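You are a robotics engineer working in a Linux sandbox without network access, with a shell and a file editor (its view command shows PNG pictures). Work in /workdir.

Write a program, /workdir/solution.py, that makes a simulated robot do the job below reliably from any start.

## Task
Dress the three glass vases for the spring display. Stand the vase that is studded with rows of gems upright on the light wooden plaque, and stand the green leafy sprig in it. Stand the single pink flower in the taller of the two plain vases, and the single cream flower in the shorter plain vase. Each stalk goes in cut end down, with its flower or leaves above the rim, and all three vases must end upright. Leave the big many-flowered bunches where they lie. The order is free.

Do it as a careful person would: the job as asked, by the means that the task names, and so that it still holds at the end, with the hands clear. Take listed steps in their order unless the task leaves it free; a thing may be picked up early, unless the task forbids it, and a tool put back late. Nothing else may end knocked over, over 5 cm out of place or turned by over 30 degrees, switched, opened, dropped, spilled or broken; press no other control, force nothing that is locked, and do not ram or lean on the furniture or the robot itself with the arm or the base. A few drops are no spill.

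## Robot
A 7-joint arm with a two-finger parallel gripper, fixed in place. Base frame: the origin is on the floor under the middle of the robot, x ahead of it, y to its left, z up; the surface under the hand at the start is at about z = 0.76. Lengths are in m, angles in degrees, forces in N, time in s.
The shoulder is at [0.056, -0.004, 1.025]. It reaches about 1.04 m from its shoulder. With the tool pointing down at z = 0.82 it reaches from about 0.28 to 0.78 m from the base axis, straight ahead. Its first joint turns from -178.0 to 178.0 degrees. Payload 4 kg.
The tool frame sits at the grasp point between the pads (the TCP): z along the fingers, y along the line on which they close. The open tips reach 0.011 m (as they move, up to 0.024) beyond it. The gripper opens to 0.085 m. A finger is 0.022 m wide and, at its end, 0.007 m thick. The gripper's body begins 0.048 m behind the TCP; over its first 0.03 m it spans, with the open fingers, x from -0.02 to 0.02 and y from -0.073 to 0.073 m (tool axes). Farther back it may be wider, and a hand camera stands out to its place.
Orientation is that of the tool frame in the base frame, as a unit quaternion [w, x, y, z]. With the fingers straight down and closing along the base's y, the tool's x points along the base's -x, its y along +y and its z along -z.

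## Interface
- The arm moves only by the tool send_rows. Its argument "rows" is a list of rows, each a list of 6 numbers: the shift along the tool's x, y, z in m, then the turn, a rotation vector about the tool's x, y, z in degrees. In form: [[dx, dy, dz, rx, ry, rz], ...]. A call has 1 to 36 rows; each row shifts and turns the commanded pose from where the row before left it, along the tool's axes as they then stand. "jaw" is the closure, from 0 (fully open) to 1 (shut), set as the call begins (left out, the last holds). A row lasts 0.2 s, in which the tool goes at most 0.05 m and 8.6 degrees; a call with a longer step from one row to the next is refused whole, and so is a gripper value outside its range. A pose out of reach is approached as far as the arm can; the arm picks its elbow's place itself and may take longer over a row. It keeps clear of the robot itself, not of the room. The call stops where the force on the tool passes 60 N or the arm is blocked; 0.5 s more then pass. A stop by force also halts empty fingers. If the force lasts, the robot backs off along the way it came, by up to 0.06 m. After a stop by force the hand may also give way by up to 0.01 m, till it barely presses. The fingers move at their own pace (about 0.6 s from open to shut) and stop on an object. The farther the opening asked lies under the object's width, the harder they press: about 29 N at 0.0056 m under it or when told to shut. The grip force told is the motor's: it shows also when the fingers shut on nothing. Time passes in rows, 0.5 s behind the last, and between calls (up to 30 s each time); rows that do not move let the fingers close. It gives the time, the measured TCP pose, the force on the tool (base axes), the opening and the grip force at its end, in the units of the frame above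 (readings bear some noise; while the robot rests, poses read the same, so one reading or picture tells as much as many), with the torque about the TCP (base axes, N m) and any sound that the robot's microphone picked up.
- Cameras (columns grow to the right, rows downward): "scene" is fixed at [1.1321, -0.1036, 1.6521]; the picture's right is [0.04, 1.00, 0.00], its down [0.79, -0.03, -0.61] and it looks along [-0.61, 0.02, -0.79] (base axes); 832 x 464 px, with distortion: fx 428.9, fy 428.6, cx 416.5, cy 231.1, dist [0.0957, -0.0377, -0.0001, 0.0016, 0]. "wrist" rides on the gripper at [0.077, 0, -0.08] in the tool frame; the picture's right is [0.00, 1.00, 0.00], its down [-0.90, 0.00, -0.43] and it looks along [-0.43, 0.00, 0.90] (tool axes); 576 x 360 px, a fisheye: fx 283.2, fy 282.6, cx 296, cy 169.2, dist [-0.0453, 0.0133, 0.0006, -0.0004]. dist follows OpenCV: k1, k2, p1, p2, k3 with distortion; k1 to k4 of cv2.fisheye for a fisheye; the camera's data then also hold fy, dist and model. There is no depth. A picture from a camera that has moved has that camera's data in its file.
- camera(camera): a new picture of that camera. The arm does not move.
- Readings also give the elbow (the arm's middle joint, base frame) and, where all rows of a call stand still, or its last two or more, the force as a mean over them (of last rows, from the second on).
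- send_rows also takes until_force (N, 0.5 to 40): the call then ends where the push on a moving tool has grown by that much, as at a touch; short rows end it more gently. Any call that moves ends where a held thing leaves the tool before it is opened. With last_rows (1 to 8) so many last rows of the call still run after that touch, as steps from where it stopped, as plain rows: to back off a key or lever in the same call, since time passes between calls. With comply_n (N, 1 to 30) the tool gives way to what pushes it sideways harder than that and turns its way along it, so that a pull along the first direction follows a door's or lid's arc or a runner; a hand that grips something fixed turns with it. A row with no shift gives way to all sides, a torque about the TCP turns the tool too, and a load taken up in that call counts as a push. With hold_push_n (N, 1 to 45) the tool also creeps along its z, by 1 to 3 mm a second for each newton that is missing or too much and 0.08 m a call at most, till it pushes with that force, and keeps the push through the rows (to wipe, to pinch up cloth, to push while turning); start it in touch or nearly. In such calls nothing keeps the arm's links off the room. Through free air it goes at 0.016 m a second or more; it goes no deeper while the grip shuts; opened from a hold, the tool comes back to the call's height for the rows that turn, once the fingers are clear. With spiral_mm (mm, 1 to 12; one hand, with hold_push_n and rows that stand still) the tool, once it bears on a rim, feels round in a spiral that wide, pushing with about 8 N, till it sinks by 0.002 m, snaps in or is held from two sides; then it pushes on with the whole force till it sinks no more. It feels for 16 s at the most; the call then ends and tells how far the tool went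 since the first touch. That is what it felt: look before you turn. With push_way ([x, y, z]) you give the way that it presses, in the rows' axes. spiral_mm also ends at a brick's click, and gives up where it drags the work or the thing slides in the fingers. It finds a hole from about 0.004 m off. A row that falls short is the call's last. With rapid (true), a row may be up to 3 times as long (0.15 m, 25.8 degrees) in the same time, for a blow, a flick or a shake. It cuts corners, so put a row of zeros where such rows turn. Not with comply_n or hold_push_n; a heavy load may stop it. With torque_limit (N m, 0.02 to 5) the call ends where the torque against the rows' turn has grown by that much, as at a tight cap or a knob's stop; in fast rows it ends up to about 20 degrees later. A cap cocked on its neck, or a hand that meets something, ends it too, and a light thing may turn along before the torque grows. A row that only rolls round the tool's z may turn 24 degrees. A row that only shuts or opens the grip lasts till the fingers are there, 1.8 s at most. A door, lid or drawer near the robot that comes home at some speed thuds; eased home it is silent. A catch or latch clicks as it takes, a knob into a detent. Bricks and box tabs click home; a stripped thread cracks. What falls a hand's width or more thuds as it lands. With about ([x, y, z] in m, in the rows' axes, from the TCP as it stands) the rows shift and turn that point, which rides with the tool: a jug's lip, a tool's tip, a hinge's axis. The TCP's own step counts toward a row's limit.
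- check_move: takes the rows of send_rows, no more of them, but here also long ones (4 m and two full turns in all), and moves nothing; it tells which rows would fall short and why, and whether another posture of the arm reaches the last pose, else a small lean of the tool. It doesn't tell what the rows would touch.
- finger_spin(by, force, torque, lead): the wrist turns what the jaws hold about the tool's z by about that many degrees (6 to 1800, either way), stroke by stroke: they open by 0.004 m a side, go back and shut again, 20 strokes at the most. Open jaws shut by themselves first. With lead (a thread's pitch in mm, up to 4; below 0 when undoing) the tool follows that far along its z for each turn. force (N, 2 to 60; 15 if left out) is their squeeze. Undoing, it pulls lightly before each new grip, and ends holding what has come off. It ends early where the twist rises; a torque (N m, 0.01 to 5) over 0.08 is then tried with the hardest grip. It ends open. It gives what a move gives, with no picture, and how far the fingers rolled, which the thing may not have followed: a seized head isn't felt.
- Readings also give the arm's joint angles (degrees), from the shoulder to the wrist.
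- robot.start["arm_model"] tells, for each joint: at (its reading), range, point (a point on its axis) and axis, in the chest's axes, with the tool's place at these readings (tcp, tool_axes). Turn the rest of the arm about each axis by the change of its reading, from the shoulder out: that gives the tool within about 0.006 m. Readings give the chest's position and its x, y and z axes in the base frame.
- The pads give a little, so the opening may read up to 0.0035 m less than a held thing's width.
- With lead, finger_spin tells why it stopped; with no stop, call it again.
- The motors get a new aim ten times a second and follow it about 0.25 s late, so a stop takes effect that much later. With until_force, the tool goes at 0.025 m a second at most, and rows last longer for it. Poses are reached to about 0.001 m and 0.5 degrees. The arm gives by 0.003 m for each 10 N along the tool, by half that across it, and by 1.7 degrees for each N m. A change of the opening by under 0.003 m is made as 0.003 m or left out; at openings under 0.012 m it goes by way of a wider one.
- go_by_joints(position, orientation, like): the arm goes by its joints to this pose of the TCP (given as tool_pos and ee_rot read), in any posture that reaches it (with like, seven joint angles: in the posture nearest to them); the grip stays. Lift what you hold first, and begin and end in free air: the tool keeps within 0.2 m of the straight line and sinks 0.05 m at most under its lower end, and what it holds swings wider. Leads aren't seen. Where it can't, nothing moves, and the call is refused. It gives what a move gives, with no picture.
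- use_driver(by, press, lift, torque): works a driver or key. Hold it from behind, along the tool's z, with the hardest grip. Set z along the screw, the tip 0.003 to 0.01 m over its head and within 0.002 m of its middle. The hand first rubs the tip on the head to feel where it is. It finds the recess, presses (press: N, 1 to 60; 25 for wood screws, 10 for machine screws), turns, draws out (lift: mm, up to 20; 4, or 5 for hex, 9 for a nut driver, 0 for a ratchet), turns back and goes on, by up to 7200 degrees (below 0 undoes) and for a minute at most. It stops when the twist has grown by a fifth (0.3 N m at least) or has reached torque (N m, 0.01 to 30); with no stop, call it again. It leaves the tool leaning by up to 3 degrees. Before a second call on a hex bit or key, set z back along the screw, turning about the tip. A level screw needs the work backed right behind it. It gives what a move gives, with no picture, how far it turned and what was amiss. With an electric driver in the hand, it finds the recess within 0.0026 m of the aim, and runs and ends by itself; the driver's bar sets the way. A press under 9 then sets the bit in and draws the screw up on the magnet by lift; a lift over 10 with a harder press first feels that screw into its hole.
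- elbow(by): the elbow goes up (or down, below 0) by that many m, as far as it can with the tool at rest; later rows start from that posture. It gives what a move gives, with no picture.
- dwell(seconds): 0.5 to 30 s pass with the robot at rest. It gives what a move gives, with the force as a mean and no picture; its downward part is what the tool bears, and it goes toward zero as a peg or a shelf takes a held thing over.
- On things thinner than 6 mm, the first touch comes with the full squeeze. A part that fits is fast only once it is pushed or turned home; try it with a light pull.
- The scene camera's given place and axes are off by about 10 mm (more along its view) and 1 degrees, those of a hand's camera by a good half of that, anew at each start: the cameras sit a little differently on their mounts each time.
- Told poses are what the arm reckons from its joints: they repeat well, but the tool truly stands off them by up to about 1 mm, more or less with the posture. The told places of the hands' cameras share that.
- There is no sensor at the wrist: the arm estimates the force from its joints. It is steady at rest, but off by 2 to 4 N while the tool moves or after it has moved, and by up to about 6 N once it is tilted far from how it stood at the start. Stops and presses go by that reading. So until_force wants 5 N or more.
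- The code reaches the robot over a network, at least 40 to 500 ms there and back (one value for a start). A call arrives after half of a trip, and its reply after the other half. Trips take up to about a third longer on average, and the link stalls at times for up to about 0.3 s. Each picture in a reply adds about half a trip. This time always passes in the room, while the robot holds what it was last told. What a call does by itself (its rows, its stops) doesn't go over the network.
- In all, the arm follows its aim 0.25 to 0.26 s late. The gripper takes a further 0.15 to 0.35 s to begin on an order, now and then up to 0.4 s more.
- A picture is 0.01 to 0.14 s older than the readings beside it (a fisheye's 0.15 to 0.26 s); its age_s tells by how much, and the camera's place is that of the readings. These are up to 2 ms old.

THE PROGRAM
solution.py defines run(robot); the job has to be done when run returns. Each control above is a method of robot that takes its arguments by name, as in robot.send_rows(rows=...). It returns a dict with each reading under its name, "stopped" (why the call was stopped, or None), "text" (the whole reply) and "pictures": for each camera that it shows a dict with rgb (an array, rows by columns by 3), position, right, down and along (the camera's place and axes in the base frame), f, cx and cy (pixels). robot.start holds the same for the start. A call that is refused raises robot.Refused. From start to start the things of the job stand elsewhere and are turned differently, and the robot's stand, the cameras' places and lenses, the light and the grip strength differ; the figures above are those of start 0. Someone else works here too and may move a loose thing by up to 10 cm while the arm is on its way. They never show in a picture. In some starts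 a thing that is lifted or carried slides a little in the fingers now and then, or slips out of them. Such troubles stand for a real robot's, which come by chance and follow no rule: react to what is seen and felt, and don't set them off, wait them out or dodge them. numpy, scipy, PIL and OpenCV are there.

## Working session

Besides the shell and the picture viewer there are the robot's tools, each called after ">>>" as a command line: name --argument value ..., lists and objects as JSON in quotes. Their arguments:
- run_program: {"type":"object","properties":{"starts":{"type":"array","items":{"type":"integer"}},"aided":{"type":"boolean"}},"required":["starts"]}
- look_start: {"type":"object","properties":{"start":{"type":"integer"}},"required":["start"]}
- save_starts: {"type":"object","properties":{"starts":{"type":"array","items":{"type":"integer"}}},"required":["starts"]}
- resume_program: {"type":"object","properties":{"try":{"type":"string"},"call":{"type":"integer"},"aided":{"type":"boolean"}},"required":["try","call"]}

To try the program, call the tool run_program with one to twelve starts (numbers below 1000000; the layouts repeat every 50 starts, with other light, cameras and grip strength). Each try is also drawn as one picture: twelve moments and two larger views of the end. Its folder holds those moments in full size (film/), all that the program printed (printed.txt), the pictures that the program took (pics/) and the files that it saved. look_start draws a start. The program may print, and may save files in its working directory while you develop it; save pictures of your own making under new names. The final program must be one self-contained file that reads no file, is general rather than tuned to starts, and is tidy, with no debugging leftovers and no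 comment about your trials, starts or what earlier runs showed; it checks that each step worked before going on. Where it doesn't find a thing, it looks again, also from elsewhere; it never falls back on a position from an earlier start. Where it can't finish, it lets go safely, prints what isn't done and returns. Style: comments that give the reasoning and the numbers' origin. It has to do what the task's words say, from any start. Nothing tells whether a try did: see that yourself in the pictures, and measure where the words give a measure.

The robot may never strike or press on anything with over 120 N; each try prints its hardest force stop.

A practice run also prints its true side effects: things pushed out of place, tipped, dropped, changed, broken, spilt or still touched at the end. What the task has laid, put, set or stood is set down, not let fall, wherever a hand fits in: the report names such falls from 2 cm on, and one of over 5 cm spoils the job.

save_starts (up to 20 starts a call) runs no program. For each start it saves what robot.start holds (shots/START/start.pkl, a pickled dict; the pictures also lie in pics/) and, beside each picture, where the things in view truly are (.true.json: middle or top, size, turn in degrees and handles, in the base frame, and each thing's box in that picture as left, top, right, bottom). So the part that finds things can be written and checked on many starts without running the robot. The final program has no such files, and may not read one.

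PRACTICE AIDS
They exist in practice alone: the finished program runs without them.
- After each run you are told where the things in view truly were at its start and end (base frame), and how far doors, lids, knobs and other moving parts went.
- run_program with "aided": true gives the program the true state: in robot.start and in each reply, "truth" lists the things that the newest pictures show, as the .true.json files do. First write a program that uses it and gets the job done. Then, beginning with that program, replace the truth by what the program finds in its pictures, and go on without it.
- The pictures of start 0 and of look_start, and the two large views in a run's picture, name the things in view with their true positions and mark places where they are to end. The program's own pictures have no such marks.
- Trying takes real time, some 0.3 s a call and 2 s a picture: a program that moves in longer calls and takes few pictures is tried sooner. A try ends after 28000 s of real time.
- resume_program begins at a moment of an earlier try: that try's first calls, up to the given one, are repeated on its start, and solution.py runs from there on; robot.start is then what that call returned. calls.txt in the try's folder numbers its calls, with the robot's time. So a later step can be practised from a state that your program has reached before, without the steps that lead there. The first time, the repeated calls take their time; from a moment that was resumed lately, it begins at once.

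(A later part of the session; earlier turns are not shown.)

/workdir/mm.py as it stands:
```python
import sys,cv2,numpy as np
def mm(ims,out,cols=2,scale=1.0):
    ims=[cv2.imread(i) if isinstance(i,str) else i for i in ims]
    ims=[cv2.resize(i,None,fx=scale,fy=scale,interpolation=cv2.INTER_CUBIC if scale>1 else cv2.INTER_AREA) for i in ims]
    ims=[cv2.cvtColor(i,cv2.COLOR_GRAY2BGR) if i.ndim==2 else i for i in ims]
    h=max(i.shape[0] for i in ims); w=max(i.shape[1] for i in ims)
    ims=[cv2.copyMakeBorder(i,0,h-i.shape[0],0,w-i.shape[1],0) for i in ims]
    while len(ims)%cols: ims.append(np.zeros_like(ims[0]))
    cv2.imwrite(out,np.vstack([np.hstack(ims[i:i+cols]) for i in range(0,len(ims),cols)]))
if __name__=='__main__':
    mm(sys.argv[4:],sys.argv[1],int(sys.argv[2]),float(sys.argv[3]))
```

```bash
cd /workdir; cat parts/50_arm.py; cat dev_tail.py; cat dv.py
```

```text
# ---------------------------------------------------------------- moving

class Setback(Exception):
    """A step did not work out; the job looks again and tries anew."""


class Arm:
    """The robot's controls in base-frame terms, with the last readings."""

    def __init__(self, robot):
        self.robot = robot
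        self.kin = Kinematics(robot.start)
        self.mounts = {"wrist": np.zeros(6), "scene": np.zeros(6)}
        self.random = np.random.default_rng(0)
        self.load = NO_LOAD         # balls round what the hand holds, tool axes
        self.holding = None         # and its name
        self.read(robot.start)
        eye = View(robot.start["pictures"]["wrist"], self.mounts["wrist"])
        self.eye_place, self.eye_axes = self.R.T @ (eye.place - self.p), self.R.T @ eye.axes

    def read(self, reply):
        w, x, y, z = reply["ee_rot"]
        self.p, self.R = np.array(reply["tool_pos"], float), Rotation.from_quat([x, y, z, w]).as_matrix()
        self.q = np.array(reply["joint angles"], float)
        self.width = reply["gripper_width"]
        self.force = np.array(reply["contact_force"], float)
        if self.holding and self.width < 0.0015:
            lost, self.holding, self.load = self.holding, None, NO_LOAD
            raise Setback(f"the {lost} slipped out of the fingers")
        return reply["stopped"]

    def view(self, camera):
        """A new picture, with the robot's own parts marked."""
        view = View(self.robot.camera(camera=camera)["pictures"][camera], self.mounts[camera])
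        if camera == "wrist":
            for part in finger_boxes(self.width):
                view.hide(self.p + part @ self.R.T)
        middles, radii = body_balls(self.kin, self.q, self.load[-1:])
        first = len(radii) - len(self.load[-1:]) if camera == "wrist" else 0
        for middle, radius in zip(middles[0, first:], radii[first:]):
            view.hide(middle + 0.9 * radius * unit(box((-1, 1), (-1, 1), (-1, 1))))
        return view

    def views(self):
        return [self.view("wrist"), self.view("scene")]

    def jaw(self, opening):
        return self.read(self.robot.send_rows(rows=[[0.0] * 6] * 4, jaw=float(np.clip(1 - opening / 0.085, 0, 1))))

    def release(self, opening):
        self.holding, self.load = None, NO_LOAD
        self.jaw(opening)

    def line(self, p, R=None, speed=0.15, **options):
        """Straight to a pose; returns why it stopped early, or None."""
        R = self.R if R is None else R
        for _ in range(12):
            shift, twist = p - self.p, Rotation.from_matrix(self.R.T @ R).as_rotvec(degrees=True)
            n = int(max(np.linalg.norm(shift) / (0.2 * speed), np.linalg.norm(twist) / 5)) + 1
            steps = Rotation.from_rotvec(np.outer(np.arange(min(n, 36)), twist / n), degrees=True).as_matrix()
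            rows = [[*map(float, (self.R @ step).T @ shift / n), *map(float, twist / n)] for step in steps]
            stopped = self.read(self.robot.send_rows(rows=rows, **options))
            if stopped or n <= 36:
                return stopped
        return "fell short"

    def glide(self, p, R=None, speed=0.15, **options):
        """A straight move that has to arrive."""
        stopped = self.line(p, R, speed, **options)
        if not stopped and np.linalg.norm(p - self.p) > 0.002:
            stopped = self.line(p, R, speed, **options)
        if stopped or np.linalg.norm(p - self.p) > 0.006:
            raise Setback(f"a straight move did not arrive ({stopped})")

    def choose(self, options, posts, floor, least=0.008):
        """Options are (cost, poses): the first pose is reached by the joints, the rest in straight
        lines. Returns (poses, first posture) for those that the arm can follow, best first."""
        if not options:
            return []
        seeds, owner = [], []
        for k, (_, poses) in enumerate(options):
            wrist = poses[0][0] - 0.31 * poses[0][1][:, 2]
            toward = bearing(wrist - self.kin.points[1])
            seeds += [self.q] + [[toward + swing, 30, swing, 80, 0, bend, roll] for swing, bend, roll in
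                                 ((0, 60, 0), (0, -50, 0), (0, 60, 120), (0, 60, -120), (40, 30, 0), (-40, 30, 0))]
            owner += [k] * 7
        q, owner = np.array(seeds, float), np.array(owner)
        good, room, margin, first = np.ones(len(q), bool), np.full(len(q), 1.0), np.full(len(q), 180.0), None
        for n in range(len(options[0][1])):
            p, R = (np.array([poses[n][i] for _, poses in options])[owner] for i in (0, 1))
            live, before = np.flatnonzero(good), q.copy()
            if not len(live):
                return []
            q[live], good[live] = self.kin.inverse(p[live], R[live], q[live])
            first, before = (q.copy(), q) if first is None else (first, before)
            good &= np.abs(q - before).max(1) < 60
            for posture in (q, (q + before) / 2):
                room = np.minimum(room, clearance(self.kin, posture, self.load, posts, floor))
            margin = np.minimum(margin, self.kin.margin(q))
        elbow = self.kin.forward(first)[2][:, 3, 2]
        good &= (room > least) & (margin > 5) & (elbow > TABLE + 0.35)
        cost = (np.array([c for c, _ in options])[owner] + np.linalg.norm(first - self.q, axis=1) / 200
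                + np.maximum(25 - margin, 0) / 15 + np.maximum(0.06 - room, 0) * 40 + np.abs(first[:, 2]) / 150)
        order = [k for k in np.argsort(cost) if good[k]]
        return [(options[owner[k]][1], first[k]) for k in order]

    def route(self, goal, posts):
        """Postures from here to the goal whose joins keep clear, through a random one if need be."""
        def room(a, b):
            steps = a[:, None] + np.linspace(0, 1, 16)[:, None] * (b - a)[:, None]
            return clearance(self.kin, steps.reshape(-1, 7), self.load, posts, CLUTTER).reshape(len(a), -1).min(1)

        ends = np.array([self.q, goal])
        wanted = min(0.05, clearance(self.kin, ends, self.load, posts, CLUTTER).min() - 0.004)
        if room(ends[:1], ends[1:])[0] > wanted:
            return [goal]
        for spread in (12, 25, 40, 60):
            via = self.q + self.random.uniform(0.2, 0.8, (150, 1)) * (goal - self.q) + self.random.normal(0, spread, (150, 7))
            via = np.clip(via, self.kin.low + 8, self.kin.high - 8)
            fine = np.minimum(*(room(np.tile(end, (150, 1)), via) for end in ends)) > wanted
            if fine.any():
                length = np.linalg.norm(via[:, None] - ends, axis=2).sum(1)
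                return [via[np.where(fine, length, np.inf).argmin()], goal]
        return None

    def travel(self, choices, posts):
        """Go to the first of choose()'s results that can be reached; returns its poses. Short
        hops keep go_by_joints on the path that was checked."""
        for poses, goal in choices[:8]:
            try:
                for target in self.route(goal, posts) or []:
                    hops = int(np.abs((target - self.q) * [1, 1, 1, 1, 0.7, 1, 0.5]).max() / 40) + 1
                    for q in np.linspace(self.q, target, hops + 1)[1:]:
                        p, R = (part[0] for part in self.kin.forward(q)[:2])
                        x, y, z, w = map(float, Rotation.from_matrix(R).as_quat())
                        stopped = self.read(self.robot.go_by_joints(position=p.tolist(), orientation=[w, x, y, z], like=q.tolist()))
                        if stopped:
                            raise Setback(f"the arm was stopped on its way ({stopped})")
            except self.robot.Refused as refusal:
                note("refused", refusal)
                continue
            if np.linalg.norm(self.p - poses[0][0]) < 0.01:
                return poses
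        raise Setback("found no clear way there")

    def eye_options(self, target, offset):
        """Hand poses that put the wrist camera at target + offset, looking at the target: any
        roll will do. The target sits 12 degrees above the picture's middle, clear of the fingers."""
        along = unit(-offset)
        right = unit(np.cross(along, UP + [0.01, 0, 0]))
        options = []
        for roll in range(0, 360, 30):
            axes = turn(along, roll) @ np.column_stack([right, np.cross(along, right), along])
            R = axes @ turn([1, 0, 0], -12) @ self.eye_axes.T
            options.append((0.0, [(target + offset - R @ self.eye_place, R)]))
        return options
import pickle,traceback,sys
_run=run
class _Tap:
    def __init__(s,r): s.r=r; s.start=r.start; s.Refused=r.Refused; s.truth={}; s.clock=0; s.n=0; s.take(r.start)
    def take(s,x):
        for t in x.get('truth',[]):
            n=t['name']
            if n=='magnolia stem': n='pink' if t['size'][0]<0.097 else 'cream'
            n={'medium vase':'short vase','green sprig':'sprig'}.get(n,n)
            if n in('pink','cream','sprig','jewelled vase','wooden plaque','tall vase','short vase'):
                if t.get('tilt') is None and n.endswith('vase'):
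                    old=s.truth.get(n); c=t.get('centre',t.get('top'))
                    if old and gap(old[0],c)<0.002: continue
                s.truth[n]=(t.get('centre',t.get('top')),t.get('yaw'),t.get('tilt'))
        s.clock=x.get('clock',s.clock)
    def __getattr__(s,n):
        f=getattr(s.r,n)
        def g(**k):
            x=f(**k); s.n+=1; s.take(x)
            if (x.get('stopped') and 'as much as was asked' not in x['stopped']) or x.get('sound') or 'thud' in x['text']: _out('   call',s.n,n,'stopped:',x.get('stopped'),[l for l in x['text'].split('\n') if 'sound' in l or 'thud' in l])
            return x
        return g
_log=[];_last={}
_f=open('notes.txt','w')
def _out(*a): print(*a,file=_f,flush=True)
def note(*words,views=(),**extra):
    ch={k:v for k,v in _tap.truth.items() if _last.get(k)!=v}; _last.update(ch)
    a=_job.arm
    k={'pink flower':'pink','cream flower':'cream','sprig':'sprig','gem vase':'jewelled vase'}.get(a.holding)
    inhand=['INHAND',np.round((np.array(_tap.truth[k][0])-a.p)@a.R,3)] if k in ch else []
    _out(len(_log),'[%d %.0fs]'%(_tap.n,_tap.clock),*words,*inhand,*(['  TRUTH',str(ch).replace(', ',',')] if ch else []))
    _log.append(dict(words=[str(w) if isinstance(w,Exception) else w for w in words],truth=dict(_tap.truth),p=a.p,R=a.R,q=a.q,width=a.width,extra=extra,
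        views=[({k:x for k,x in v.lens.items() if k!='rgb'},cv2.imencode('.png',v.rgb)[1],cv2.imencode('.png',v.clear)[1],v.mount) for v in views]))
def run(robot):
    global _tap,_job
    _tap=_Tap(robot); _job=Job(_tap)
    try: _job.run()
    except Exception:
        _out(traceback.format_exc()); print('CRASH',traceback.format_exc()[-300:])
    finally: pickle.dump(_log,open('log.pkl','wb'))
from lib import *
import pickle,glob,json,time
from mm import mm
def rpose(r):
    w,x,y,z=r['ee_rot']; return np.array(r['tool_pos']),Rotation.from_quat([x,y,z,w]).as_matrix()
def survey(path,cal=True):
    log=pickle.load(open(path+'/log.pkl','rb')); mw,ms=np.zeros(6),np.zeros(6); views=[]; truth={}
    for c,r,x in log:
        for t in x['truth']:
            n=t['name']
            if n=='magnolia stem': n='pink' if t['size'][0]<0.097 else 'cream'
            if n=='medium vase': n='short vase'
            truth.setdefault(n,t)
        if c=='start': continue
        v=View(x['pictures'][c],mw if c=='wrist' else ms); p,R=rpose(r)
        if c=='wrist':
            for b in finger_boxes(r['gripper_width']): v.hide(p+b@R.T)
        views.append(v)
    sv=[v for v in views if not v.fisheye][0]; centre=sv.hit(np.array([[0,0,1.]]),TABLE)[0]; centre=0.55*heading(bearing(centre))
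    if cal:
        import os
        if os.path.exists(path+'/mount.npy'): m=np.load(path+'/mount.npy'); mw[:]=m[:6]; ms[:]=m[6:]
    return views,truth,centre
RUNS=['runs/005_start2']+sorted(glob.glob('runs/006_*'),key=lambda p:int(p.split('start')[1]))
def notes(path):
    log=pickle.load(open(path+'/log.pkl','rb'))
    for e in log:
        vs=[]
        for lens,rgb,clear,mount in e['views']:
            v=View(dict(lens,rgb=cv2.imdecode(rgb,1)),mount); v.clear=cv2.imdecode(clear,0); vs.append(v)
        e['views']=vs
    return log
def show(log,idx,out='v/a.png',cols=3,scale=1.0,kind=None):
    ims=[]
    for i in idx:
        for v in log[i]['views']:
            if kind and (kind=='w')!=v.fisheye: continue
            im=v.rgb[:,:,::-1].copy()
            if not v.fisheye and not kind: im=cv2.resize(im,(645,360),interpolation=cv2.INTER_AREA)
            cv2.putText(im,'%d %s'%(i,log[i]['words'][0]),(5,20),0,0.6,(0,255,255),2); ims.append(im)
    mm(ims,out,cols,scale)
```

```bash
cd /workdir; cut -c1-260 runs/010_start14/notes.txt | sed 's/np.float64//g' | head -120
```

```text
0 [29 62s] found [720, 591] [ 0.421 -0.099  0.774] 0.92 [(True, 0.212, 0.16, 0.0), (False, 0.276, 0.15, 0.05), (False, 0.28, 0.14, -0.03)]   TRUTH {'jewelled vase': ([0.389,0.091,0.852],-14.0,0),'wooden plaque': ([0.42,-0.099,0.767],83.0,0),'cream': ([0.483,0.
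1 [39 100s] vase [ 0.8202 -0.1508  0.984 ] 0.55 0.55 3 [0.023, 135.0]
2 [49 120s] vase [0.7387 0.1397 0.95  ] 0.54 0.52 3 [0.026, 123.0]
3 [59 139s] vase [0.3902 0.0897 0.9413] 0.36 0.51 3 [0.057, 81.0]
4 [66 150s] spot gem vase [([0.0, 0.001, 0.0], 0.44), ([-0.005, -0.005, 0.014], 0.26)]
5 [66 150s]    stalk_in [0.09 0.25] 64.0
6 [66 150s] plaque [ 0.418 -0.099  0.774] 0.87
7 [72 161s] spot gem vase [([-0.002, -0.003, 0.0], 0.48), ([0.003, 0.001, 0.014], 0.47)]
8 [75 166s] spot gem vase [([0.001, -0.002, 0.0], 0.56), ([0.019, 0.134, 0.0], 0.41)]
9 [78 175s] pinched 0.0051 [0.6 1.2 2.6]   TRUTH {'jewelled vase': ([0.389,0.093,0.852],-16.0,0)}
10 [81 177s] lifted 0.0051 [ 0.8  1.2 -6. ] INHAND [ 0.002 -0.042  0.082]   TRUTH {'jewelled vase': ([0.39,0.093,0.892],-16.0,1)}
11 [84 181s] plaque [ 0.42  -0.099  0.774] 0.69 INHAND [ 0.002 -0.042  0.081]   TRUTH {'jewelled vase': ([0.418,-0.097,0.893],-15.0,0)}
12 [85 188s] down True 0.005766666666666587 [ 0.5  0.1 -0.8] INHAND [ 0.002 -0.042  0.08 ]   TRUTH {'jewelled vase': ([0.418,-0.097,0.867],-15.0,0)}
13 [94 204s] spot gem vase [([0.001, -0.002, 0.014], 0.49)]   TRUTH {'jewelled vase': ([0.418,-0.097,0.866],-15.0,0)}
14 [94 204s]    stalk_in [0.11 0.01] 316.0
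15 [94 204s] plaque [ 0.42  -0.099  0.774] 0.7
16 [102 220s] spot tall vase [([0.001, 0.001, 0.0], 0.6)]
17 [102 220s]    stalk_in [0.19 0.19] 108.0
18 [108 231s] located pink flower [([[0.344, -0.407, 0.762], [0.62, -0.408, 0.798]], 0.276, 0.19, 0.06)]
19 [110 235s]    shows 119 1.0
20 [112 237s]    shows 76 1.0
21 [116 243s] gripped 0.0029 [ 0.3 -0.1  1.3] [-35.  62.   7.  50.  -7.  68.  42.] [0.0004 0.0001 0.0042] [ 0.99 -0.   -0.12]   TRUTH {'pink': ([0.505,-0.404,0.788],-158.0,83)}
22 [120 248s] lifted 0.0029 INHAND [-0.077 -0.004  0.01 ]   TRUTH {'pink': ([0.506,-0.403,0.918],-158.0,83)}
23 [125 261s] swivel 0.71 [-0.001  0.    -0.014] [ 15.  54.  17.  28.  56.  61. -51.] INHAND [-0.077 -0.004  0.004]   TRUTH {'pink': ([0.868,-0.113,1.176],134.0,22)}
24 [127 264s] swivel 0.73 [0. 0. 0.] [ 16.  52.  19.  34.  59.  56. -56.] INHAND [-0.078 -0.004  0.004]   TRUTH {'pink': ([0.873,-0.119,1.174],135.0,21)}
25 [127 264s] rim [0.    0.002 0.   ] 0.73 1.0
26 [130 269s] swivel 0.69 [-0.001  0.    -0.017] [ 18.  53.  23.  44.  62.  51. -67.] INHAND [-0.079 -0.003 -0.004]   TRUTH {'pink': ([0.867,-0.113,1.119],134.0,22)}
27 [131 269s] SETBACK the pink flower slid in the fingers at the vase's mouth INHAND [-0.079 -0.003 -0.004]   TRUTH {'pink': ([0.867,-0.113,1.12],134.0,22)}
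28 [137 280s] spot tall vase [] INHAND [-0.078 -0.003 -0.002]   TRUTH {'pink': ([0.665,-0.109,1.108],-178.0,95),'tall vase': ([0.688,-0.066,0.802],56.0,90)}
29 [147 301s] spot tall vase [] INHAND [-0.078 -0.003 -0.009]   TRUTH {'pink': ([0.627,-0.247,1.072],-136.0,80)}
30 [148 301s] SETBACK the tall vase is not to be seen upright
31 [156 317s] spot tall vase [] INHAND [-0.078 -0.003 -0.019]   TRUTH {'pink': ([0.614,-0.234,1.08],-134.0,83)}
32 [167 342s] spot tall vase [] INHAND [-0.078 -0.003 -0.02 ]   TRUTH {'pink': ([0.622,-0.251,1.081],-130.0,83)}
33 [168 342s] SETBACK the tall vase is not to be seen upright
34 [176 357s] spot tall vase [] INHAND [-0.078 -0.003 -0.02 ]   TRUTH {'pink': ([0.614,-0.233,1.081],-135.0,83)}
35 [186 380s] spot tall vase [] INHAND [-0.078 -0.004 -0.02 ]   TRUTH {'pink': ([0.622,-0.251,1.081],-130.0,83)}
36 [187 380s] SETBACK the tall vase is not to be seen upright
37 [195 397s] spot tall vase [] INHAND [-0.078 -0.003 -0.019]   TRUTH {'pink': ([0.614,-0.234,1.08],-135.0,83)}
38 [206 421s] spot tall vase [] INHAND [-0.077 -0.003 -0.028]   TRUTH {'pink': ([0.619,-0.255,1.087],-125.0,86)}
39 [207 421s] SETBACK the tall vase is not to be seen upright
40 [209 426s] SETBACK the pink flower slipped out of the fingers   TRUTH {'pink': ([0.505,-0.402,0.959],-5.0,98)}
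   call 210 send_rows stopped: None ['heard: thud']
41 [218 444s] spot short vase [([0.0, -0.002, 0.0], 0.57)]   TRUTH {'pink': ([0.465,-0.384,0.799],92.0,88)}
42 [218 444s]    stalk_in [0.09 0.39] 140.0
43 [225 456s] located cream flower [([[0.322, 0.223, 0.761], [0.598, 0.251, 0.796]], 0.278, 0.17, -0.02)]
44 [227 462s]    shows 120 1.0
45 [229 465s]    shows 75 1.0
46 [233 471s] gripped 0.004 [0.8 0.3 1.8] [ 27.  48.   2.  80.  -2.  51. -20.] [-0.0001  0.0005  0.0054] [ 0.99  0.   -0.13]
47 [237 476s] lifted 0.004 INHAND [-0.077 -0.002  0.017]   TRUTH {'cream': ([0.483,0.243,0.909],87.0,82)}
48 [241 486s] swivel 0.71 [ 0.     0.    -0.002] [ 44.  47.  20.  48.  62.  65. -67.] INHAND [-0.077 -0.002  0.016]   TRUTH {'cream': ([0.787,0.178,1.141],12.0,21),'tall vase': ([0.768,-0.119,0.803],56.0,None)}
49 [241 486s] rim [0.001 0.001 0.   ] 0.56 1.0
50 [244 492s] swivel 0.69 [0. 0. 0.] [ 45.  48.  20.  56.  66.  61. -77.] INHAND [-0.077 -0.002  0.016]   TRUTH {'cream': ([0.787,0.178,1.086],12.0,21)}
51 [249 505s] home False [ 0.0001  0.0008 -0.0015] [ 4.4 -0.3  6.4] INHAND [-0.081 -0.002  0.002]   TRUTH {'cream': ([0.74,0.142,0.937],15.0,11),'tall vase': ([0.688,-0.066,0.802],56.0,90)}
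52 [258 522s] spot short vase [([0.001, 0.001, 0.0], 0.48)]   TRUTH {'cream': ([0.764,0.125,0.929],21.0,22)}
53 [258 522s]    stalk_in [1.   0.99] 332.0
54 [265 534s] spot gem vase [([0.001, 0.001, 0.0], 0.53)]   TRUTH {'tall vase': ([0.768,-0.119,0.803],56.0,None)}
55 [265 534s]    stalk_in [0. 0.] 0.0
56 [265 534s] plaque [ 0.42  -0.099  0.774] 0.69
57 [274 552s] located sprig [([[0.265, -0.638, 0.763], [0.283, -0.429, 0.77]], 0.21, 0.23, 0.0), ([[0.521, -0.39, 0.799], [0.311, -0.387, 0.791]], 0.21, 0.2, 0.0)]
58 [278 566s]    shows 86 1.0
59 [280 569s]    shows 64 1.0
60 [284 574s] gripped 0.0061 [0.2 0.4 2.2] [-68.  44.  -7.  94.   8.  43. 146.] [0.0008 0.0004 0.0183] [ 1.    0.01 -0.04]   TRUTH {'sprig': ([0.299,-0.47,0.781],-90.0,0)}
   call 286 send_rows stopped: None ['heard: thud']
61 [288 579s] lifted 0.0061 INHAND [-0.021  0.017  0.005]   TRUTH {'pink': ([0.46,-0.393,0.785],102.0,83),'sprig': ([0.298,-0.47,0.91],-90.0,1)}
62 [292 588s] swivel 0.7 [0. 0. 0.] [-96.  34. -52. 102. -45.  97. 146.] INHAND [-0.022  0.018  0.005]   TRUTH {'sprig': ([0.383,-0.082,1.161],-36.0,82)}
63 [292 588s] rim [-0.005  0.007  0.   ] 0.46 1.0
64 [295 593s] swivel 0.68 [0. 0. 0.] [-94.  39. -50. 106. -41.  91. 152.] INHAND [-0.021  0.018  0.005]   TRUTH {'sprig': ([0.383,-0.082,1.106],-36.0,81)}
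65 [300 606s] home True [-0.     -0.0001  0.0012] [1.4 1.8 1.2] INHAND [-0.02   0.017  0.005]   TRUTH {'tall vase': ([0.688,-0.066,0.802],56.0,90),'sprig': ([0.438,-0.105,0.962],-74.0,81)}
66 [314 634s] spot gem vase [([-0.002, 0.001, 0.0], 0.43)]   TRUTH {'tall vase': ([0.768,-0.119,0.803],56.0,None),'sprig': ([0.418,-0.062,0.946],-127.0,109)}
67 [314 634s]    stalk_in [0.48 0.97] 48.0
68 [314 634s] plaque [ 0.418 -0.101  0.774] 0.66
69 [325 654s] spot gem vase [([0.001, -0.001, 0.0], 0.44)]
70 [325 654s]    stalk_in [0.49 1.  ] 52.0
71 [325 654s] plaque [ 0.42  -0.099  0.774] 0.67
72 [334 673s] spot short vase [([0.0, 0.0, 0.0], 0.52)]   TRUTH {'tall vase': ([0.688,-0.066,0.802],56.0,90)}
73 [334 673s]    stalk_in [1.   0.84] 332.0
74 [341 687s] spot tall vase []
75 [351 711s] spot tall vase []
76 [352 711s] SETBACK the tall vase is not to be seen upright
77 [359 726s] spot tall vase []
78 [368 747s] spot tall vase []
79 [369 747s] SETBACK the tall vase is not to be seen upright
80 [376 761s] spot tall vase []
81 [385 783s] spot tall vase []
82 [386 783s] SETBACK the tall vase is not to be seen upright
83 [393 797s] spot tall vase []
84 [402 819s] spot tall vase []
85 [403 819s] SETBACK the tall vase is not to be seen upright
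86 [410 833s] spot tall vase []
87 [419 855s] spot tall vase []
88 [420 855s] SETBACK the tall vase is not to be seen upright
89 [427 869s] spot tall vase []
90 [436 891s] spot tall vase []
91 [437 891s] SETBACK the tall vase is not to be seen upright
92 [444 905s] spot tall vase []
93 [453 927s] spot tall vase []
94 [454 927s] SETBACK the tall vase is not to be seen upright
95 [463 945s] spot gem vase [([0.004, -0.003, 0.0], 0.42)]   TRUTH {'tall vase': ([0.768,-0.119,0.803],56.0,None)}
96 [463 945s]    stalk_in [0.43 1.  ] 68.0
97 [463 945s] plaque [ 0.42  -0.099  0.774] 0.65
98 [472 963s] spot short vase [([-0.001, 0.001, 0.0], 0.53), ([0.045, 0.163, 0.0], 0.42)]   TRUTH {'tall vase': ([0.688,-0.066,0.802],56.0,90)}
99 [472 963s]    stalk_in [1.   0.98] 332.0
100 [479 976s] spot tall vase []
101 [489 1000s] spot tall vase []
102 [490 1000s] SETBACK the tall vase is not to be seen upright
103 [497 1014s] spot tall vase []
104 [506 1034s] spot tall vase []
105 [507 1034s] SETBACK the tall vase is not to be seen upright
```

```bash
cd /workdir; ls runs/010_start14 runs/010_start14/film; cat parts/00_head.py parts/10_geom.py parts/34_stems.py
```

```text
runs/010_start14:
calls.txt
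film
film.png
log.pkl
notes.txt
pics
printed.txt
solution.py

runs/010_start14/film:
00_0s.png
01_167s.png
02_358s.png
03_477s.png
04_635s.png
05_726s.png
06_784s.png
07_856s.png
08_928s.png
09_977s.png
10_1015s.png
11_1036s.png
import itertools
from dataclasses import dataclass

import cv2
import numpy as np
from scipy import ndimage
from scipy.optimize import least_squares, minimize
from scipy.spatial.transform import Rotation

TABLE = 0.76            # height of the table top (the robot's data)
RIM_RADIUS = 0.0405     # to the middle of the glass: the vases measure 0.084 across
PLAQUE = (0.16, 0.10, 0.014)
STALK_STEP = 0.002
GEM_PITCH = 0.019
FLOWER_STALK = 0.277
SPRIG_STALK = 0.21
VASE_FLOOR = 0.016
CLUTTER = TABLE + 0.12
HEAD_OUT = 0.077


def note(*words, **extra):
    pass
# ---------------------------------------------------------------- geometry

UP = np.array([0.0, 0.0, 1.0])


def unit(v):
    v = np.asarray(v, float)
    return v / np.maximum(np.linalg.norm(v, axis=-1, keepdims=True), 1e-12)


def turn(axis, degrees):
    """Rotation matrix about an axis."""
    return Rotation.from_rotvec(unit(axis) * np.radians(degrees)).as_matrix()


def heading(degrees):
    """Level unit vector at that bearing from the base's x."""
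    return np.array([np.cos(np.radians(degrees)), np.sin(np.radians(degrees)), 0.0])


def bearing(v):
    return float(np.degrees(np.arctan2(v[1], v[0])))


def gap(a, b):
    """Level distance between two points."""
    return float(np.hypot(a[0] - b[0], a[1] - b[1]))


def at_height(p, z):
    return np.array([p[0], p[1], z], float)


def hand_axes(facing, lean=0.0):
    """Tool axes with the camera's side toward the bearing `facing` and the fingers
    swung that way by `lean` from straight down (90: level, camera on top)."""
    down = np.column_stack([heading(facing), -heading(facing + 90), -UP])
    return turn(down[:, 1], lean) @ down
# ---------------------------------------------------------------- finding the stems

@dataclass
class Stem:
    leafy: bool             # the sprig, else a flower
    stalk: np.ndarray       # points of the stalk, STALK_STEP apart, from the cut end to the crown
    score: float            # how much greener it is than what lies beside it
    pink: float             # pinkness of the petals

    def at(self, length):
        """Point of the stalk that far from the cut end, and the stalk's way there."""
        i = int(np.clip(round(length / STALK_STEP), 1, len(self.stalk) - 1))
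        return self.stalk[i], unit(self.stalk[i] - self.stalk[i - 1])

    @property
    def length(self):
        return STALK_STEP * (len(self.stalk) - 1)


@cached
def greenness(view):
    """Green above both red and blue, counted from the picture's own greys to undo its colour cast."""
    r, g, b = log_colours(view)
    excess = g - np.maximum(r, b)
    return excess - min(np.percentile(excess[view.clear > 0], 88), 0.05)


@cached
def green(view):
    return np.clip(greenness(view), 0, 0.4)


@cached
def pale(view):
    """Petals: light and with little colour."""
    r, g, b = log_colours(view)
    return ramp(g, np.log(85), np.log(125)) * ramp(b - r, -0.65, -0.45) * ramp(r - b, -0.15, -0.05) * ramp(r - g, -0.12, -0.06)


@cached
def rosy(view):
    """Pink has less green than lies halfway between its red and blue; cream has more."""
    r, g, b = log_colours(view)
    return pale(view) * np.clip(r + b - 2 * g, -0.3, 0.3)


def stalk_seeds(views, centre, half, count):
    """Point and bearing of the clearest 0.12 m pieces of thin green line, low over the table."""
    grid = Grid(centre, half, 0.003)
    heights = TABLE + np.array([0.005, 0.015, 0.025, 0.035])
    disc = cv2.getStructuringElement(cv2.MORPH_ELLIPSE, (7, 7))
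    thin = np.array([cv2.morphologyEx(blend(views, green, grid.level(z)), cv2.MORPH_TOPHAT, disc) for z in heights])
    offsets = np.stack([*np.mgrid[-22:23, -22:23] * grid.step, np.zeros((45, 45))], -1)
    angles, lines = np.arange(0, 180, 5.0), []
    for angle in angles:
        across = offsets @ heading(angle + 90) / 0.002
        bar = (np.abs(offsets @ heading(angle)) < 0.06) * np.exp(-0.5 * across**2)
        sides = (np.abs(offsets @ heading(angle)) < 0.06) * np.exp(-0.5 * (np.abs(across) - 7)**2)
        lines.append([cv2.filter2D(np.minimum(flat, 0.15), -1, bar / bar.sum() - sides / sides.sum()) for flat in thin])
    lines = np.array(lines)
    best, level, seeds = lines.max((0, 1)), grid.level(0.0), []
    while len(seeds) < count and best.max() > 0.025:
        i, j = np.unravel_index(best.argmax(), best.shape)
        a, h = np.unravel_index(lines[..., i, j].argmax(), lines.shape[:2])
        seeds.append((at_height(level[i, j], heights[h]), angles[a]))
        off = level - level[i, j]
        best[(np.abs(off @ heading(angles[a])) < 0.16) & (np.abs(off @ heading(angles[a] + 90)) < 0.025)] = 0
    return seeds


def trace_stalk(views, seed, angle):
    """Follow a stalk both ways from a seed. It is a parabola in plan and in height; each view
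    shows it a little aside, and least squares turns that into its place and height.
    Returns the curve, which runs on beyond the ends, the ends' indices, and its contrast."""
    ahead, aside = heading(angle), heading(angle + 90)
    s, t = np.arange(-0.40, 0.40, STALK_STEP), np.arange(-0.016, 0.0161, 0.001)
    powers = np.column_stack([s**0, s / 0.1, (s / 0.1)**2])
    ridge = np.exp(-0.5 * (np.arange(-9, 10) / 3)**2) * (1 - (np.arange(-9, 10) / 3)**2)
    stiffness = np.diag([0, 0, 0.05, 0.02, 0.03, 0.6])     # weak pull toward straight and level
    shape, middle = np.zeros(6), len(s) // 2
    first, last = middle - 25, middle + 25
    for _ in range(7):
        curve = seed + np.outer(s, ahead) + np.outer(powers @ shape[:3], aside) + np.outer(powers @ shape[3:], UP)
        strip = curve[:, None] + t[:, None] * aside
        rows, targets = [stiffness], [-stiffness @ shape]
        for view in views:
            response = ndimage.convolve1d(view.sample(green(view), strip), ridge, axis=1)[first:last, 6:-6]
            ray = curve[first:last] - view.place
            offset, slant = t[6:-6][response.argmax(1)], (ray @ aside) / np.minimum(ray[:, 2], -0.05)
            weight = (view.sees(strip)[first:last].all(1) * np.clip(response.max(1), 0, 0.5)
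                      / (1 + (offset / 0.005)**2) / (1 + slant**2))[:, None]
            rows.append(weight * np.hstack([powers[first:last], -slant[:, None] * powers[first:last]]))
            targets.append(weight[:, 0] * offset)
        shape += np.linalg.lstsq(np.vstack(rows), np.concatenate(targets), rcond=None)[0]
        flat = blend(views, green, strip)
        bare = flat[:, 14:19].mean(1) - np.maximum(flat[:, 6:10].mean(1), flat[:, 23:27].mean(1))
        contrast = float(np.median(bare[first:last]))
        gain = np.minimum(bare / max(contrast, 0.01), 0.8) - 0.35
        first = max(middle - int(np.cumsum(gain[middle::-1]).argmax()), first - 25, 60)
        last = min(middle + int(np.cumsum(gain[middle:]).argmax()), last + 25, len(s) - 61)
        if last - first < 30:
            break
    return curve, first, last, contrast


def crown(views, curve, end):
    """What lies beyond index `end` of a curve: the shares of a thickening (calyx or fork), of
    petals and of leaves, and the petals' pinkness."""
    ahead = unit(curve[end] - curve[end - 10])
    aside = unit(np.cross(UP, ahead))

    def patch(image_of, near, far, half, rise=0.0):
        s, t = np.meshgrid(np.arange(near, far, 0.002), np.arange(-half, half + 0.001, 0.002))
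        return blend(views, image_of, curve[end] + s[..., None] * ahead + t[..., None] * aside + rise * UP)

    return dict(thick=(patch(green, 0.002, 0.022, 0.012) > 0.06).mean(),
                petals=patch(pale, 0.03, 0.06, 0.02, 0.015).mean(),
                leaves=(patch(green, 0.03, 0.10, 0.03, 0.005) > 0.08).mean(),
                pink=np.percentile(patch(rosy, 0.02, 0.055, 0.02, 0.015), 85))


def find_stems(views, centre, half):
    """The single flowers and the sprig that lie within `half` of the centre, clearest first."""
    stems = []
    for seed, angle in stalk_seeds(views, centre, half, 9):
        if any(np.linalg.norm((stem.stalk - seed)[:, :2], axis=1).min() < 0.025 for stem in stems):
            continue
        curve, first, last, contrast = trace_stalk(views, seed, angle)
        if (last - first) * STALK_STEP < 0.14 or contrast < 0.06:
            continue
        ends = [(curve, first, last), (curve[::-1], len(curve) - 1 - last, len(curve) - 1 - first)]
        crowns = [crown(views, line, end) for line, _, end in ends]
        # A cut end that points at something pale is told from a flower by the stalk's rise to the head.
        flowers = [c["petals"] > 0.35 and c["leaves"] < 0.3 and line[end, 2] > line[start, 2] + 0.012
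                   and (end - start) * STALK_STEP > 0.2 for c, (line, start, end) in zip(crowns, ends)]
        sprigs = [c["thick"] * c["leaves"] * (c["thick"] > 0.5 and c["leaves"] > 0.3) for c in crowns]
        if not any(flowers + sprigs):
            continue
        k = int(np.argmax(flowers if any(flowers) else sprigs))
        line, start, end = ends[k]
        steps = round((FLOWER_STALK if any(flowers) else SPRIG_STALK) / STALK_STEP)
        if abs(end - start - steps) * STALK_STEP > 0.012:     # the trace ran on into a leaf, or faded
            start = max(end - steps, 0)
        if all(gap(stem.stalk[-1], line[end]) > 0.04 for stem in stems):
            stems.append(Stem(not any(flowers), line[start:end + 1], contrast, float(crowns[k]["pink"])))
    return sorted(stems, key=lambda stem: -stem.score)


def stalk_shows(view, stem):
    """Whether the bare stalk, as far as this view can see it, is still green where it was found."""
    aside = unit(np.cross(UP, stem.stalk[-1] - stem.stalk[0]))
    strip = stem.stalk[5:-15, None] + np.arange(-0.005, 0.0051, 0.001)[:, None] * aside
    along = view.sample(green(view), strip).max(1)[view.sees(strip).all(1)]
    note("   shows", len(along), round(float((along > 0.3 * stem.score).mean()), 2), views=[view], stalk=stem.stalk)
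    return len(along) > 20 and (along > 0.3 * stem.score).mean() > 0.85


def refit_held(view, p, R, held):
    """The held stalk (tool axes) as this picture shows it, and how clearly (0 to 1). The pads keep
    it in their plane, where it can swivel and shift, so one view from the side is enough."""
    grip, free = held[np.abs(held[:, 0]).argmin()], held[:, 0] < -0.02
    trials = np.array([(held - grip) @ turn([0, 1, 0], swivel) + grip + [0, 0, shift]
                       for swivel in np.arange(-35, 35.1, 0.5) for shift in (0, -0.002, 0.002, -0.004, 0.004)])
    points = p + trials[:, free] @ R.T
    aside = 0.007 * unit(np.cross(np.gradient(points, axis=1), points - view.place))    # a stalk is 5 mm thick
    middle, left, right = (view.sample(greenness(view), points + k * aside) for k in (0, -1, 1))
    seen = view.sees(points - aside) & view.sees(points + aside)
    ridge = middle - np.maximum(left, right)
    ridge = np.maximum(ridge / (np.abs(ridge) + 0.08), -0.2)       # levels off, so that the whole length counts
    score = (ridge * seen).sum(1) / np.maximum(seen.sum(1), 0.5 * free.sum())
    return trials[score.argmax()], float(score.max())


def stalk_in(views, vase):
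    """How green the best line from a vase's floor up over its rim is (0 to 1), and the bearing that
    it leans to. By the geometric mean of the views, a stalk that is only behind the glass fails."""
    feet = np.array([at_height(vase.rim, vase.floor) + out * heading(b)
                     for out in (0.005, 0.016, 0.026) for b in range(0, 360, 20)])
    ways = np.arange(0, 360, 4.0)
    rests = vase.rim + (RIM_RADIUS - 0.005) * np.array([heading(b) for b in ways])
    lines = feet[:, None, None] + np.linspace(0.2, 1.15, 40)[:, None] * (rests[:, None] - feet[:, None, None])
    lines, scores = lines.reshape(-1, 40, 3), []
    for view in views:
        seen = view.sees(lines)
        shown = view.sample(cv2.dilate(green(view), np.ones((5, 5), np.uint8)), lines)
        scores.append((np.minimum(shown / 0.1, 1) * seen).sum(1) / np.maximum(seen.sum(1), 20))
    score = np.prod(scores, 0) ** (1 / len(scores))
    note("   stalk_in", np.round(np.array(scores)[:, score.argmax()], 2), ways[score.argmax() % len(ways)])
    return float(score.max()), float(ways[score.argmax() % len(ways)])
```

```bash
cd /workdir; cut -c1-250 runs/010_start33/notes.txt | sed 's/np.float64//g' | grep -v "stalk_in\|plaque \[" | head -90
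```

```text
0 [29 58s] found [761, 677] [0.368 0.056 0.774] 0.94 [(False, 0.278, 0.16, -0.04), (True, 0.212, 0.16, 0.0), (False, 0.274, 0.14, 0.02)]   TRUTH {'jewelled vase': ([0.304,0.264,0.852],-17.0,0),'wooden plaque': ([0.369,0.056,0.767],-149.0,0),'cream': 
1 [36 89s] vase [0.8551 0.1746 0.9835] 0.5 0.62 3 [0.016, 201.0]
2 [44 104s] vase [0.6756 0.1476 0.9487] 0.47 0.49 3 [0.02, 162.0]
3 [54 124s] vase [0.3021 0.2611 0.9443] 0.45 0.55 3 [0.094, 84.0]
4 [63 139s] spot gem vase [([0.002, -0.001, 0.0], 0.61)]
7 [68 148s] spot gem vase [([-0.002, 0.002, 0.0], 0.66), ([-0.006, 0.001, 0.014], 0.55)]
8 [71 152s] spot gem vase [([-0.001, 0.002, 0.0], 0.65), ([-0.007, 0.004, 0.014], 0.42)]
9 [74 159s] pinched 0.0049 [-1.6  1.1  1.8]   TRUTH {'jewelled vase': ([0.303,0.262,0.853],-17.0,0)}
10 [77 161s] lifted 0.0049 [-1.2  0.4 -4.6] INHAND [0.003 0.04  0.086]   TRUTH {'jewelled vase': ([0.301,0.261,0.891],-17.0,1)}
12 [81 170s] down True 0.010566666666666613 [-1.   0.6 -1.4] INHAND [0.001 0.04  0.088]   TRUTH {'jewelled vase': ([0.366,0.056,0.867],-19.0,0)}
13 [91 188s] spot gem vase [([-0.004, -0.002, 0.014], 0.56), ([0.005, -0.011, 0.0], 0.31)]   TRUTH {'jewelled vase': ([0.365,0.055,0.866],-19.0,0)}
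16 [99 201s] spot tall vase [([0.0, 0.001, 0.0], 0.62)]
18 [106 212s] located pink flower [([[0.343, -0.156, 0.761], [0.619, -0.156, 0.799]], 0.276, 0.17, 0.02)]
19 [108 217s]    shows 119 1.0
20 [110 219s]    shows 63 1.0
21 [114 224s] gripped 0.0029 [-1.9 -0.1  2.2] [-19.  46.  -3.  85.   3.  49.  15.] [0.0005 0.0001 0.0061] [ 0.99 -0.   -0.12]   TRUTH {'pink': ([0.505,-0.153,0.788],-156.0,83)}
22 [118 228s] lifted 0.0029 INHAND [-0.075 -0.003  0.011]   TRUTH {'pink': ([0.506,-0.154,0.917],-153.0,83)}
23 [122 238s] swivel 0.15 [-0.001  0.    -0.008] [-13.  39. -24.  61. -64.  47. 108.] INHAND [-0.076 -0.003  0.011]   TRUTH {'pink': ([0.81,0.215,1.175],-119.0,21)}
24 [123 238s] SETBACK the pink flower does not show in the hand INHAND [-0.076 -0.003  0.011]   TRUTH {'pink': ([0.81,0.215,1.176],-119.0,21)}
25 [131 251s] spot tall vase [([-0.0, 0.001, 0.0], 0.48)] INHAND [-0.076 -0.003  0.004]   TRUTH {'pink': ([0.636,-0.041,1.108],-132.0,58)}
27 [134 258s] swivel 0.1 [-0.002  0.    -0.025] [-13.  39. -24.  61. -64.  47. 108.] INHAND [-0.077 -0.004  0.003]   TRUTH {'pink': ([0.806,0.21,1.176],-121.0,22)}
28 [135 258s] SETBACK the pink flower does not show in the hand INHAND [-0.076 -0.003  0.003]   TRUTH {'pink': ([0.806,0.21,1.177],-121.0,22)}
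29 [142 271s] spot tall vase [([0.0, 0.0, 0.0], 0.47)] INHAND [-0.077 -0.003 -0.005]   TRUTH {'pink': ([0.631,-0.045,1.114],-128.0,61)}
31 [145 278s] swivel 0.05 [-0.002  0.    -0.044] [-13.  39. -24.  61. -65.  47. 109.] INHAND [-0.078 -0.003 -0.004]   TRUTH {'pink': ([0.802,0.203,1.178],-123.0,24)}
32 [146 278s] SETBACK the pink flower does not show in the hand
33 [153 290s] spot tall vase [([0.0, 0.0, 0.0], 0.48)] INHAND [-0.077 -0.002 -0.01 ]   TRUTH {'pink': ([0.629,-0.048,1.117],-127.0,63)}
35 [156 297s] swivel 0.03 [ 0.     0.    -0.067] [-13.  38. -24.  62. -65.  47. 109.] INHAND [-0.078 -0.003 -0.015]   TRUTH {'pink': ([0.795,0.195,1.18],-125.0,26)}
36 [157 297s] SETBACK the pink flower does not show in the hand INHAND [-0.078 -0.003 -0.016]   TRUTH {'pink': ([0.795,0.194,1.18],-125.0,26)}
37 [164 310s] spot tall vase [([0.0, 0.001, 0.0], 0.48), ([-0.011, -0.086, 0.0], 0.38)] INHAND [-0.077 -0.003 -0.02 ]   TRUTH {'pink': ([0.624,-0.054,1.124],-122.0,66)}
39 [167 317s] swivel 0.07 [ 0.003  0.    -0.079] [-13.  39. -24.  62. -65.  46. 109.] INHAND [-0.078 -0.003 -0.021]   TRUTH {'pink': ([0.792,0.191,1.181],-126.0,28)}
40 [168 317s] SETBACK the pink flower does not show in the hand INHAND [-0.077 -0.003 -0.021]   TRUTH {'pink': ([0.792,0.191,1.182],-126.0,28)}
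   call 173 send_rows stopped: None ['heard: thud']
41 [182 344s] spot short vase [([0.0, 0.001, 0.0], 0.52)]   TRUTH {'pink': ([0.492,-0.155,0.787],-163.0,83)}
43 [190 357s] located cream flower [([[0.319, 0.472, 0.762], [0.595, 0.501, 0.797]], 0.278, 0.19, -0.07)]
44 [193 362s]    shows 116 1.0
45 [195 364s]    shows 55 1.0
46 [199 369s] gripped 0.0041 [-1.   1.5  2. ] [ 49.  65.   7.  42.  -4.  69. -40.] [ 0.0007 -0.0002  0.0049] [ 1.   -0.01 -0.03]   TRUTH {'cream': ([0.483,0.492,0.781],89.0,83)}
47 [203 373s] lifted 0.0041 INHAND [-0.075 -0.001  0.004]   TRUTH {'cream': ([0.472,0.483,0.917],92.0,86)}
48 [207 385s] swivel 0.53 [ 0.002  0.    -0.046] [-25.  54. -41.  44. -48.  88.  89.] INHAND [-0.077 -0.002 -0.011]   TRUTH {'cream': ([0.673,0.15,1.154],138.0,16)}
49 [209 388s] swivel 0.66 [-0.001  0.     0.   ] [-28.  57. -46.  52. -54.  83.  96.] INHAND [-0.077 -0.002 -0.012]   TRUTH {'cream': ([0.672,0.167,1.15],137.0,6)}
50 [209 388s] rim [0.    0.002 0.   ] 0.37 1.0
51 [212 392s] swivel 0.67 [0. 0. 0.] [-29.  60. -45.  56. -53.  82. 103.] INHAND [-0.077 -0.002 -0.01 ]   TRUTH {'cream': ([0.673,0.169,1.096],137.0,6)}
52 [217 403s] home False [-0.0007 -0.0006  0.0015] [-5.3 -0.5  5.9] INHAND [-0.077 -0.002 -0.011]   TRUTH {'cream': ([0.672,0.159,0.94],137.0,6)}
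53 [229 424s] spot short vase [([0.0, 0.0, 0.0], 0.45)]   TRUTH {'cream': ([0.678,0.176,0.928],142.0,22)}
55 [238 439s] spot gem vase [([0.001, 0.0, 0.0], 0.57), ([0.008, -0.008, -0.014], 0.37)]
58 [246 451s] located sprig [([[0.266, -0.387, 0.76], [0.283, -0.176, 0.768]], 0.212, 0.18, 0.0)]
59 [249 456s]    shows 87 1.0
60 [251 458s]    shows 59 1.0
61 [255 463s] gripped 0.0055 [-1.8  0.7  1.3] [-43.  29.  -2. 134.   3.  18. 127.] [ 0.0001 -0.0001  0.0191] [ 1.    0.   -0.06]
62 [259 467s] lifted 0.0055 INHAND [-0.024  0.019  0.004]   TRUTH {'sprig': ([0.3,-0.22,0.912],-90.0,4)}
63 [263 475s] swivel 0.77 [-0.     0.    -0.017] [-60.  34. -43.  94. -50.  97. 103.] INHAND [-0.023  0.019  0.003]   TRUTH {'sprig': ([0.442,0.058,1.153],-139.0,80)}
64 [265 477s] swivel 0.77 [0. 0. 0.] [-57.  32. -43.  96. -50.  94. 102.] INHAND [-0.023  0.019  0.002]   TRUTH {'sprig': ([0.44,0.083,1.149],-134.0,78)}
65 [265 477s] rim [0.    0.001 0.   ] 0.51 1.0
66 [268 482s] swivel 0.77 [0. 0. 0.] [-56.  37. -42. 100. -47.  89. 110.] INHAND [-0.023  0.019  0.003]   TRUTH {'sprig': ([0.44,0.082,1.093],-133.0,78)}
67 [273 493s] home False [-0.0005  0.0006 -0.0012] [-4.1 -0.3  2.9] INHAND [-0.023  0.019  0.003]   TRUTH {'sprig': ([0.383,0.067,0.959],-70.0,75)}
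68 [289 525s] spot gem vase [([0.0, -0.004, 0.0], 0.51)]   TRUTH {'sprig': ([0.358,0.099,0.942],-110.0,110)}
71 [300 544s] spot gem vase [([0.0, 0.004, 0.0], 0.52), ([0.008, -0.006, -0.014], 0.3)]
74 [310 561s] spot short vase [([0.0, 0.0, 0.0], 0.46)]
76 [319 579s] spot tall vase [([0.0, 0.0, 0.0], 0.54)]
78 [328 595s] spot tall vase [([0.0, 0.0, 0.0], 0.54)]
80 [335 605s] located pink flower [([[0.331, -0.158, 0.762], [0.605, -0.158, 0.798]], 0.274, 0.19, 0.07)]
81 [338 614s]    shows 118 1.0
82 [340 616s]    shows 64 1.0
83 [344 622s] gripped 0.0029 [-0.5  1.1  1.4] [-20.  46.  -4.  87.   4.  48.  14.] [-0.0002 -0.0002  0.0044] [ 0.99 -0.   -0.11]   TRUTH {'pink': ([0.492,-0.155,0.787],-165.0,83)}
84 [348 625s] lifted 0.0029 INHAND [-0.074 -0.003  0.011]   TRUTH {'pink': ([0.491,-0.155,0.918],-168.0,83)}
85 [352 635s] swivel 0.12 [-0.     0.    -0.004] [-13.  39. -24.  62. -65.  46. 109.] INHAND [-0.076 -0.002  0.01 ]   TRUTH {'pink': ([0.811,0.216,1.175],-120.0,21)}
86 [353 635s] SETBACK the pink flower does not show in the hand INHAND [-0.077 -0.003  0.01 ]   TRUTH {'pink': ([0.811,0.216,1.174],-120.0,21)}
87 [362 651s] spot tall vase [([0.0, 0.0, 0.0], 0.36)] INHAND [-0.075 -0.003  0.004]   TRUTH {'pink': ([0.637,-0.04,1.108],-133.0,57)}
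89 [365 659s] swivel 0.15 [-0.002 -0.    -0.021] [-12.  39. -22.  61. -66.  47. 109.] INHAND [-0.077 -0.003  0.004]   TRUTH {'pink': ([0.808,0.211,1.175],-121.0,22)}
90 [366 659s] SETBACK the pink flower does not show in the hand
91 [375 675s] spot tall vase [([0.0, 0.0, 0.0], 0.36)] INHAND [-0.076 -0.003 -0.002]   TRUTH {'pink': ([0.633,-0.043,1.112],-130.0,60)}
93 [378 682s] swivel 0.06 [-0.002  0.    -0.021] [-12.  39. -23.  61. -65.  47. 109.] INHAND [-0.076 -0.003 -0.002]   TRUTH {'pink': ([0.804,0.206,1.176],-123.0,23)}
94 [379 682s] SETBACK the pink flower does not show in the hand INHAND [-0.076 -0.003 -0.002]   TRUTH {'pink': ([0.804,0.206,1.177],-123.0,23)}
95 [387 697s] spot tall vase [([0.001, -0.001, 0.0], 0.35)] INHAND [-0.075 -0.002 -0.009]   TRUTH {'pink': ([0.631,-0.048,1.117],-127.0,63)}
97 [390 704s] swivel 0.07 [-0.001  0.    -0.056] [-12.  39. -23.  61. -66.  47. 109.] INHAND [-0.077 -0.003 -0.01 ]   TRUTH {'pink': ([0.8,0.2,1.178],-125.0,25)}
98 [391 704s] SETBACK the pink flower does not show in the hand
99 [400 721s] spot tall vase [([0.0, 0.0, 0.0], 0.36)] INHAND [-0.075 -0.003 -0.023]   TRUTH {'pink': ([0.624,-0.055,1.127],-121.0,68)}
101 [403 729s] SETBACK the pink flower slipped out of the fingers   TRUTH {'pink': ([0.784,0.177,1.187],-132.0,33)}
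   call 406 go_by_joints stopped: None ['heard: thud, thud']
102 [412 744s] spot gem vase [([-0.002, -0.002, 0.0], 0.43)]   TRUTH {'pink': ([0.565,0.395,0.779],-133.0,83)}
105 [421 758s] spot short vase [([0.0, 0.0, 0.0], 0.43)]
107 [430 773s] spot tall vase [([-0.001, 0.001, 0.0], 0.55)]
```

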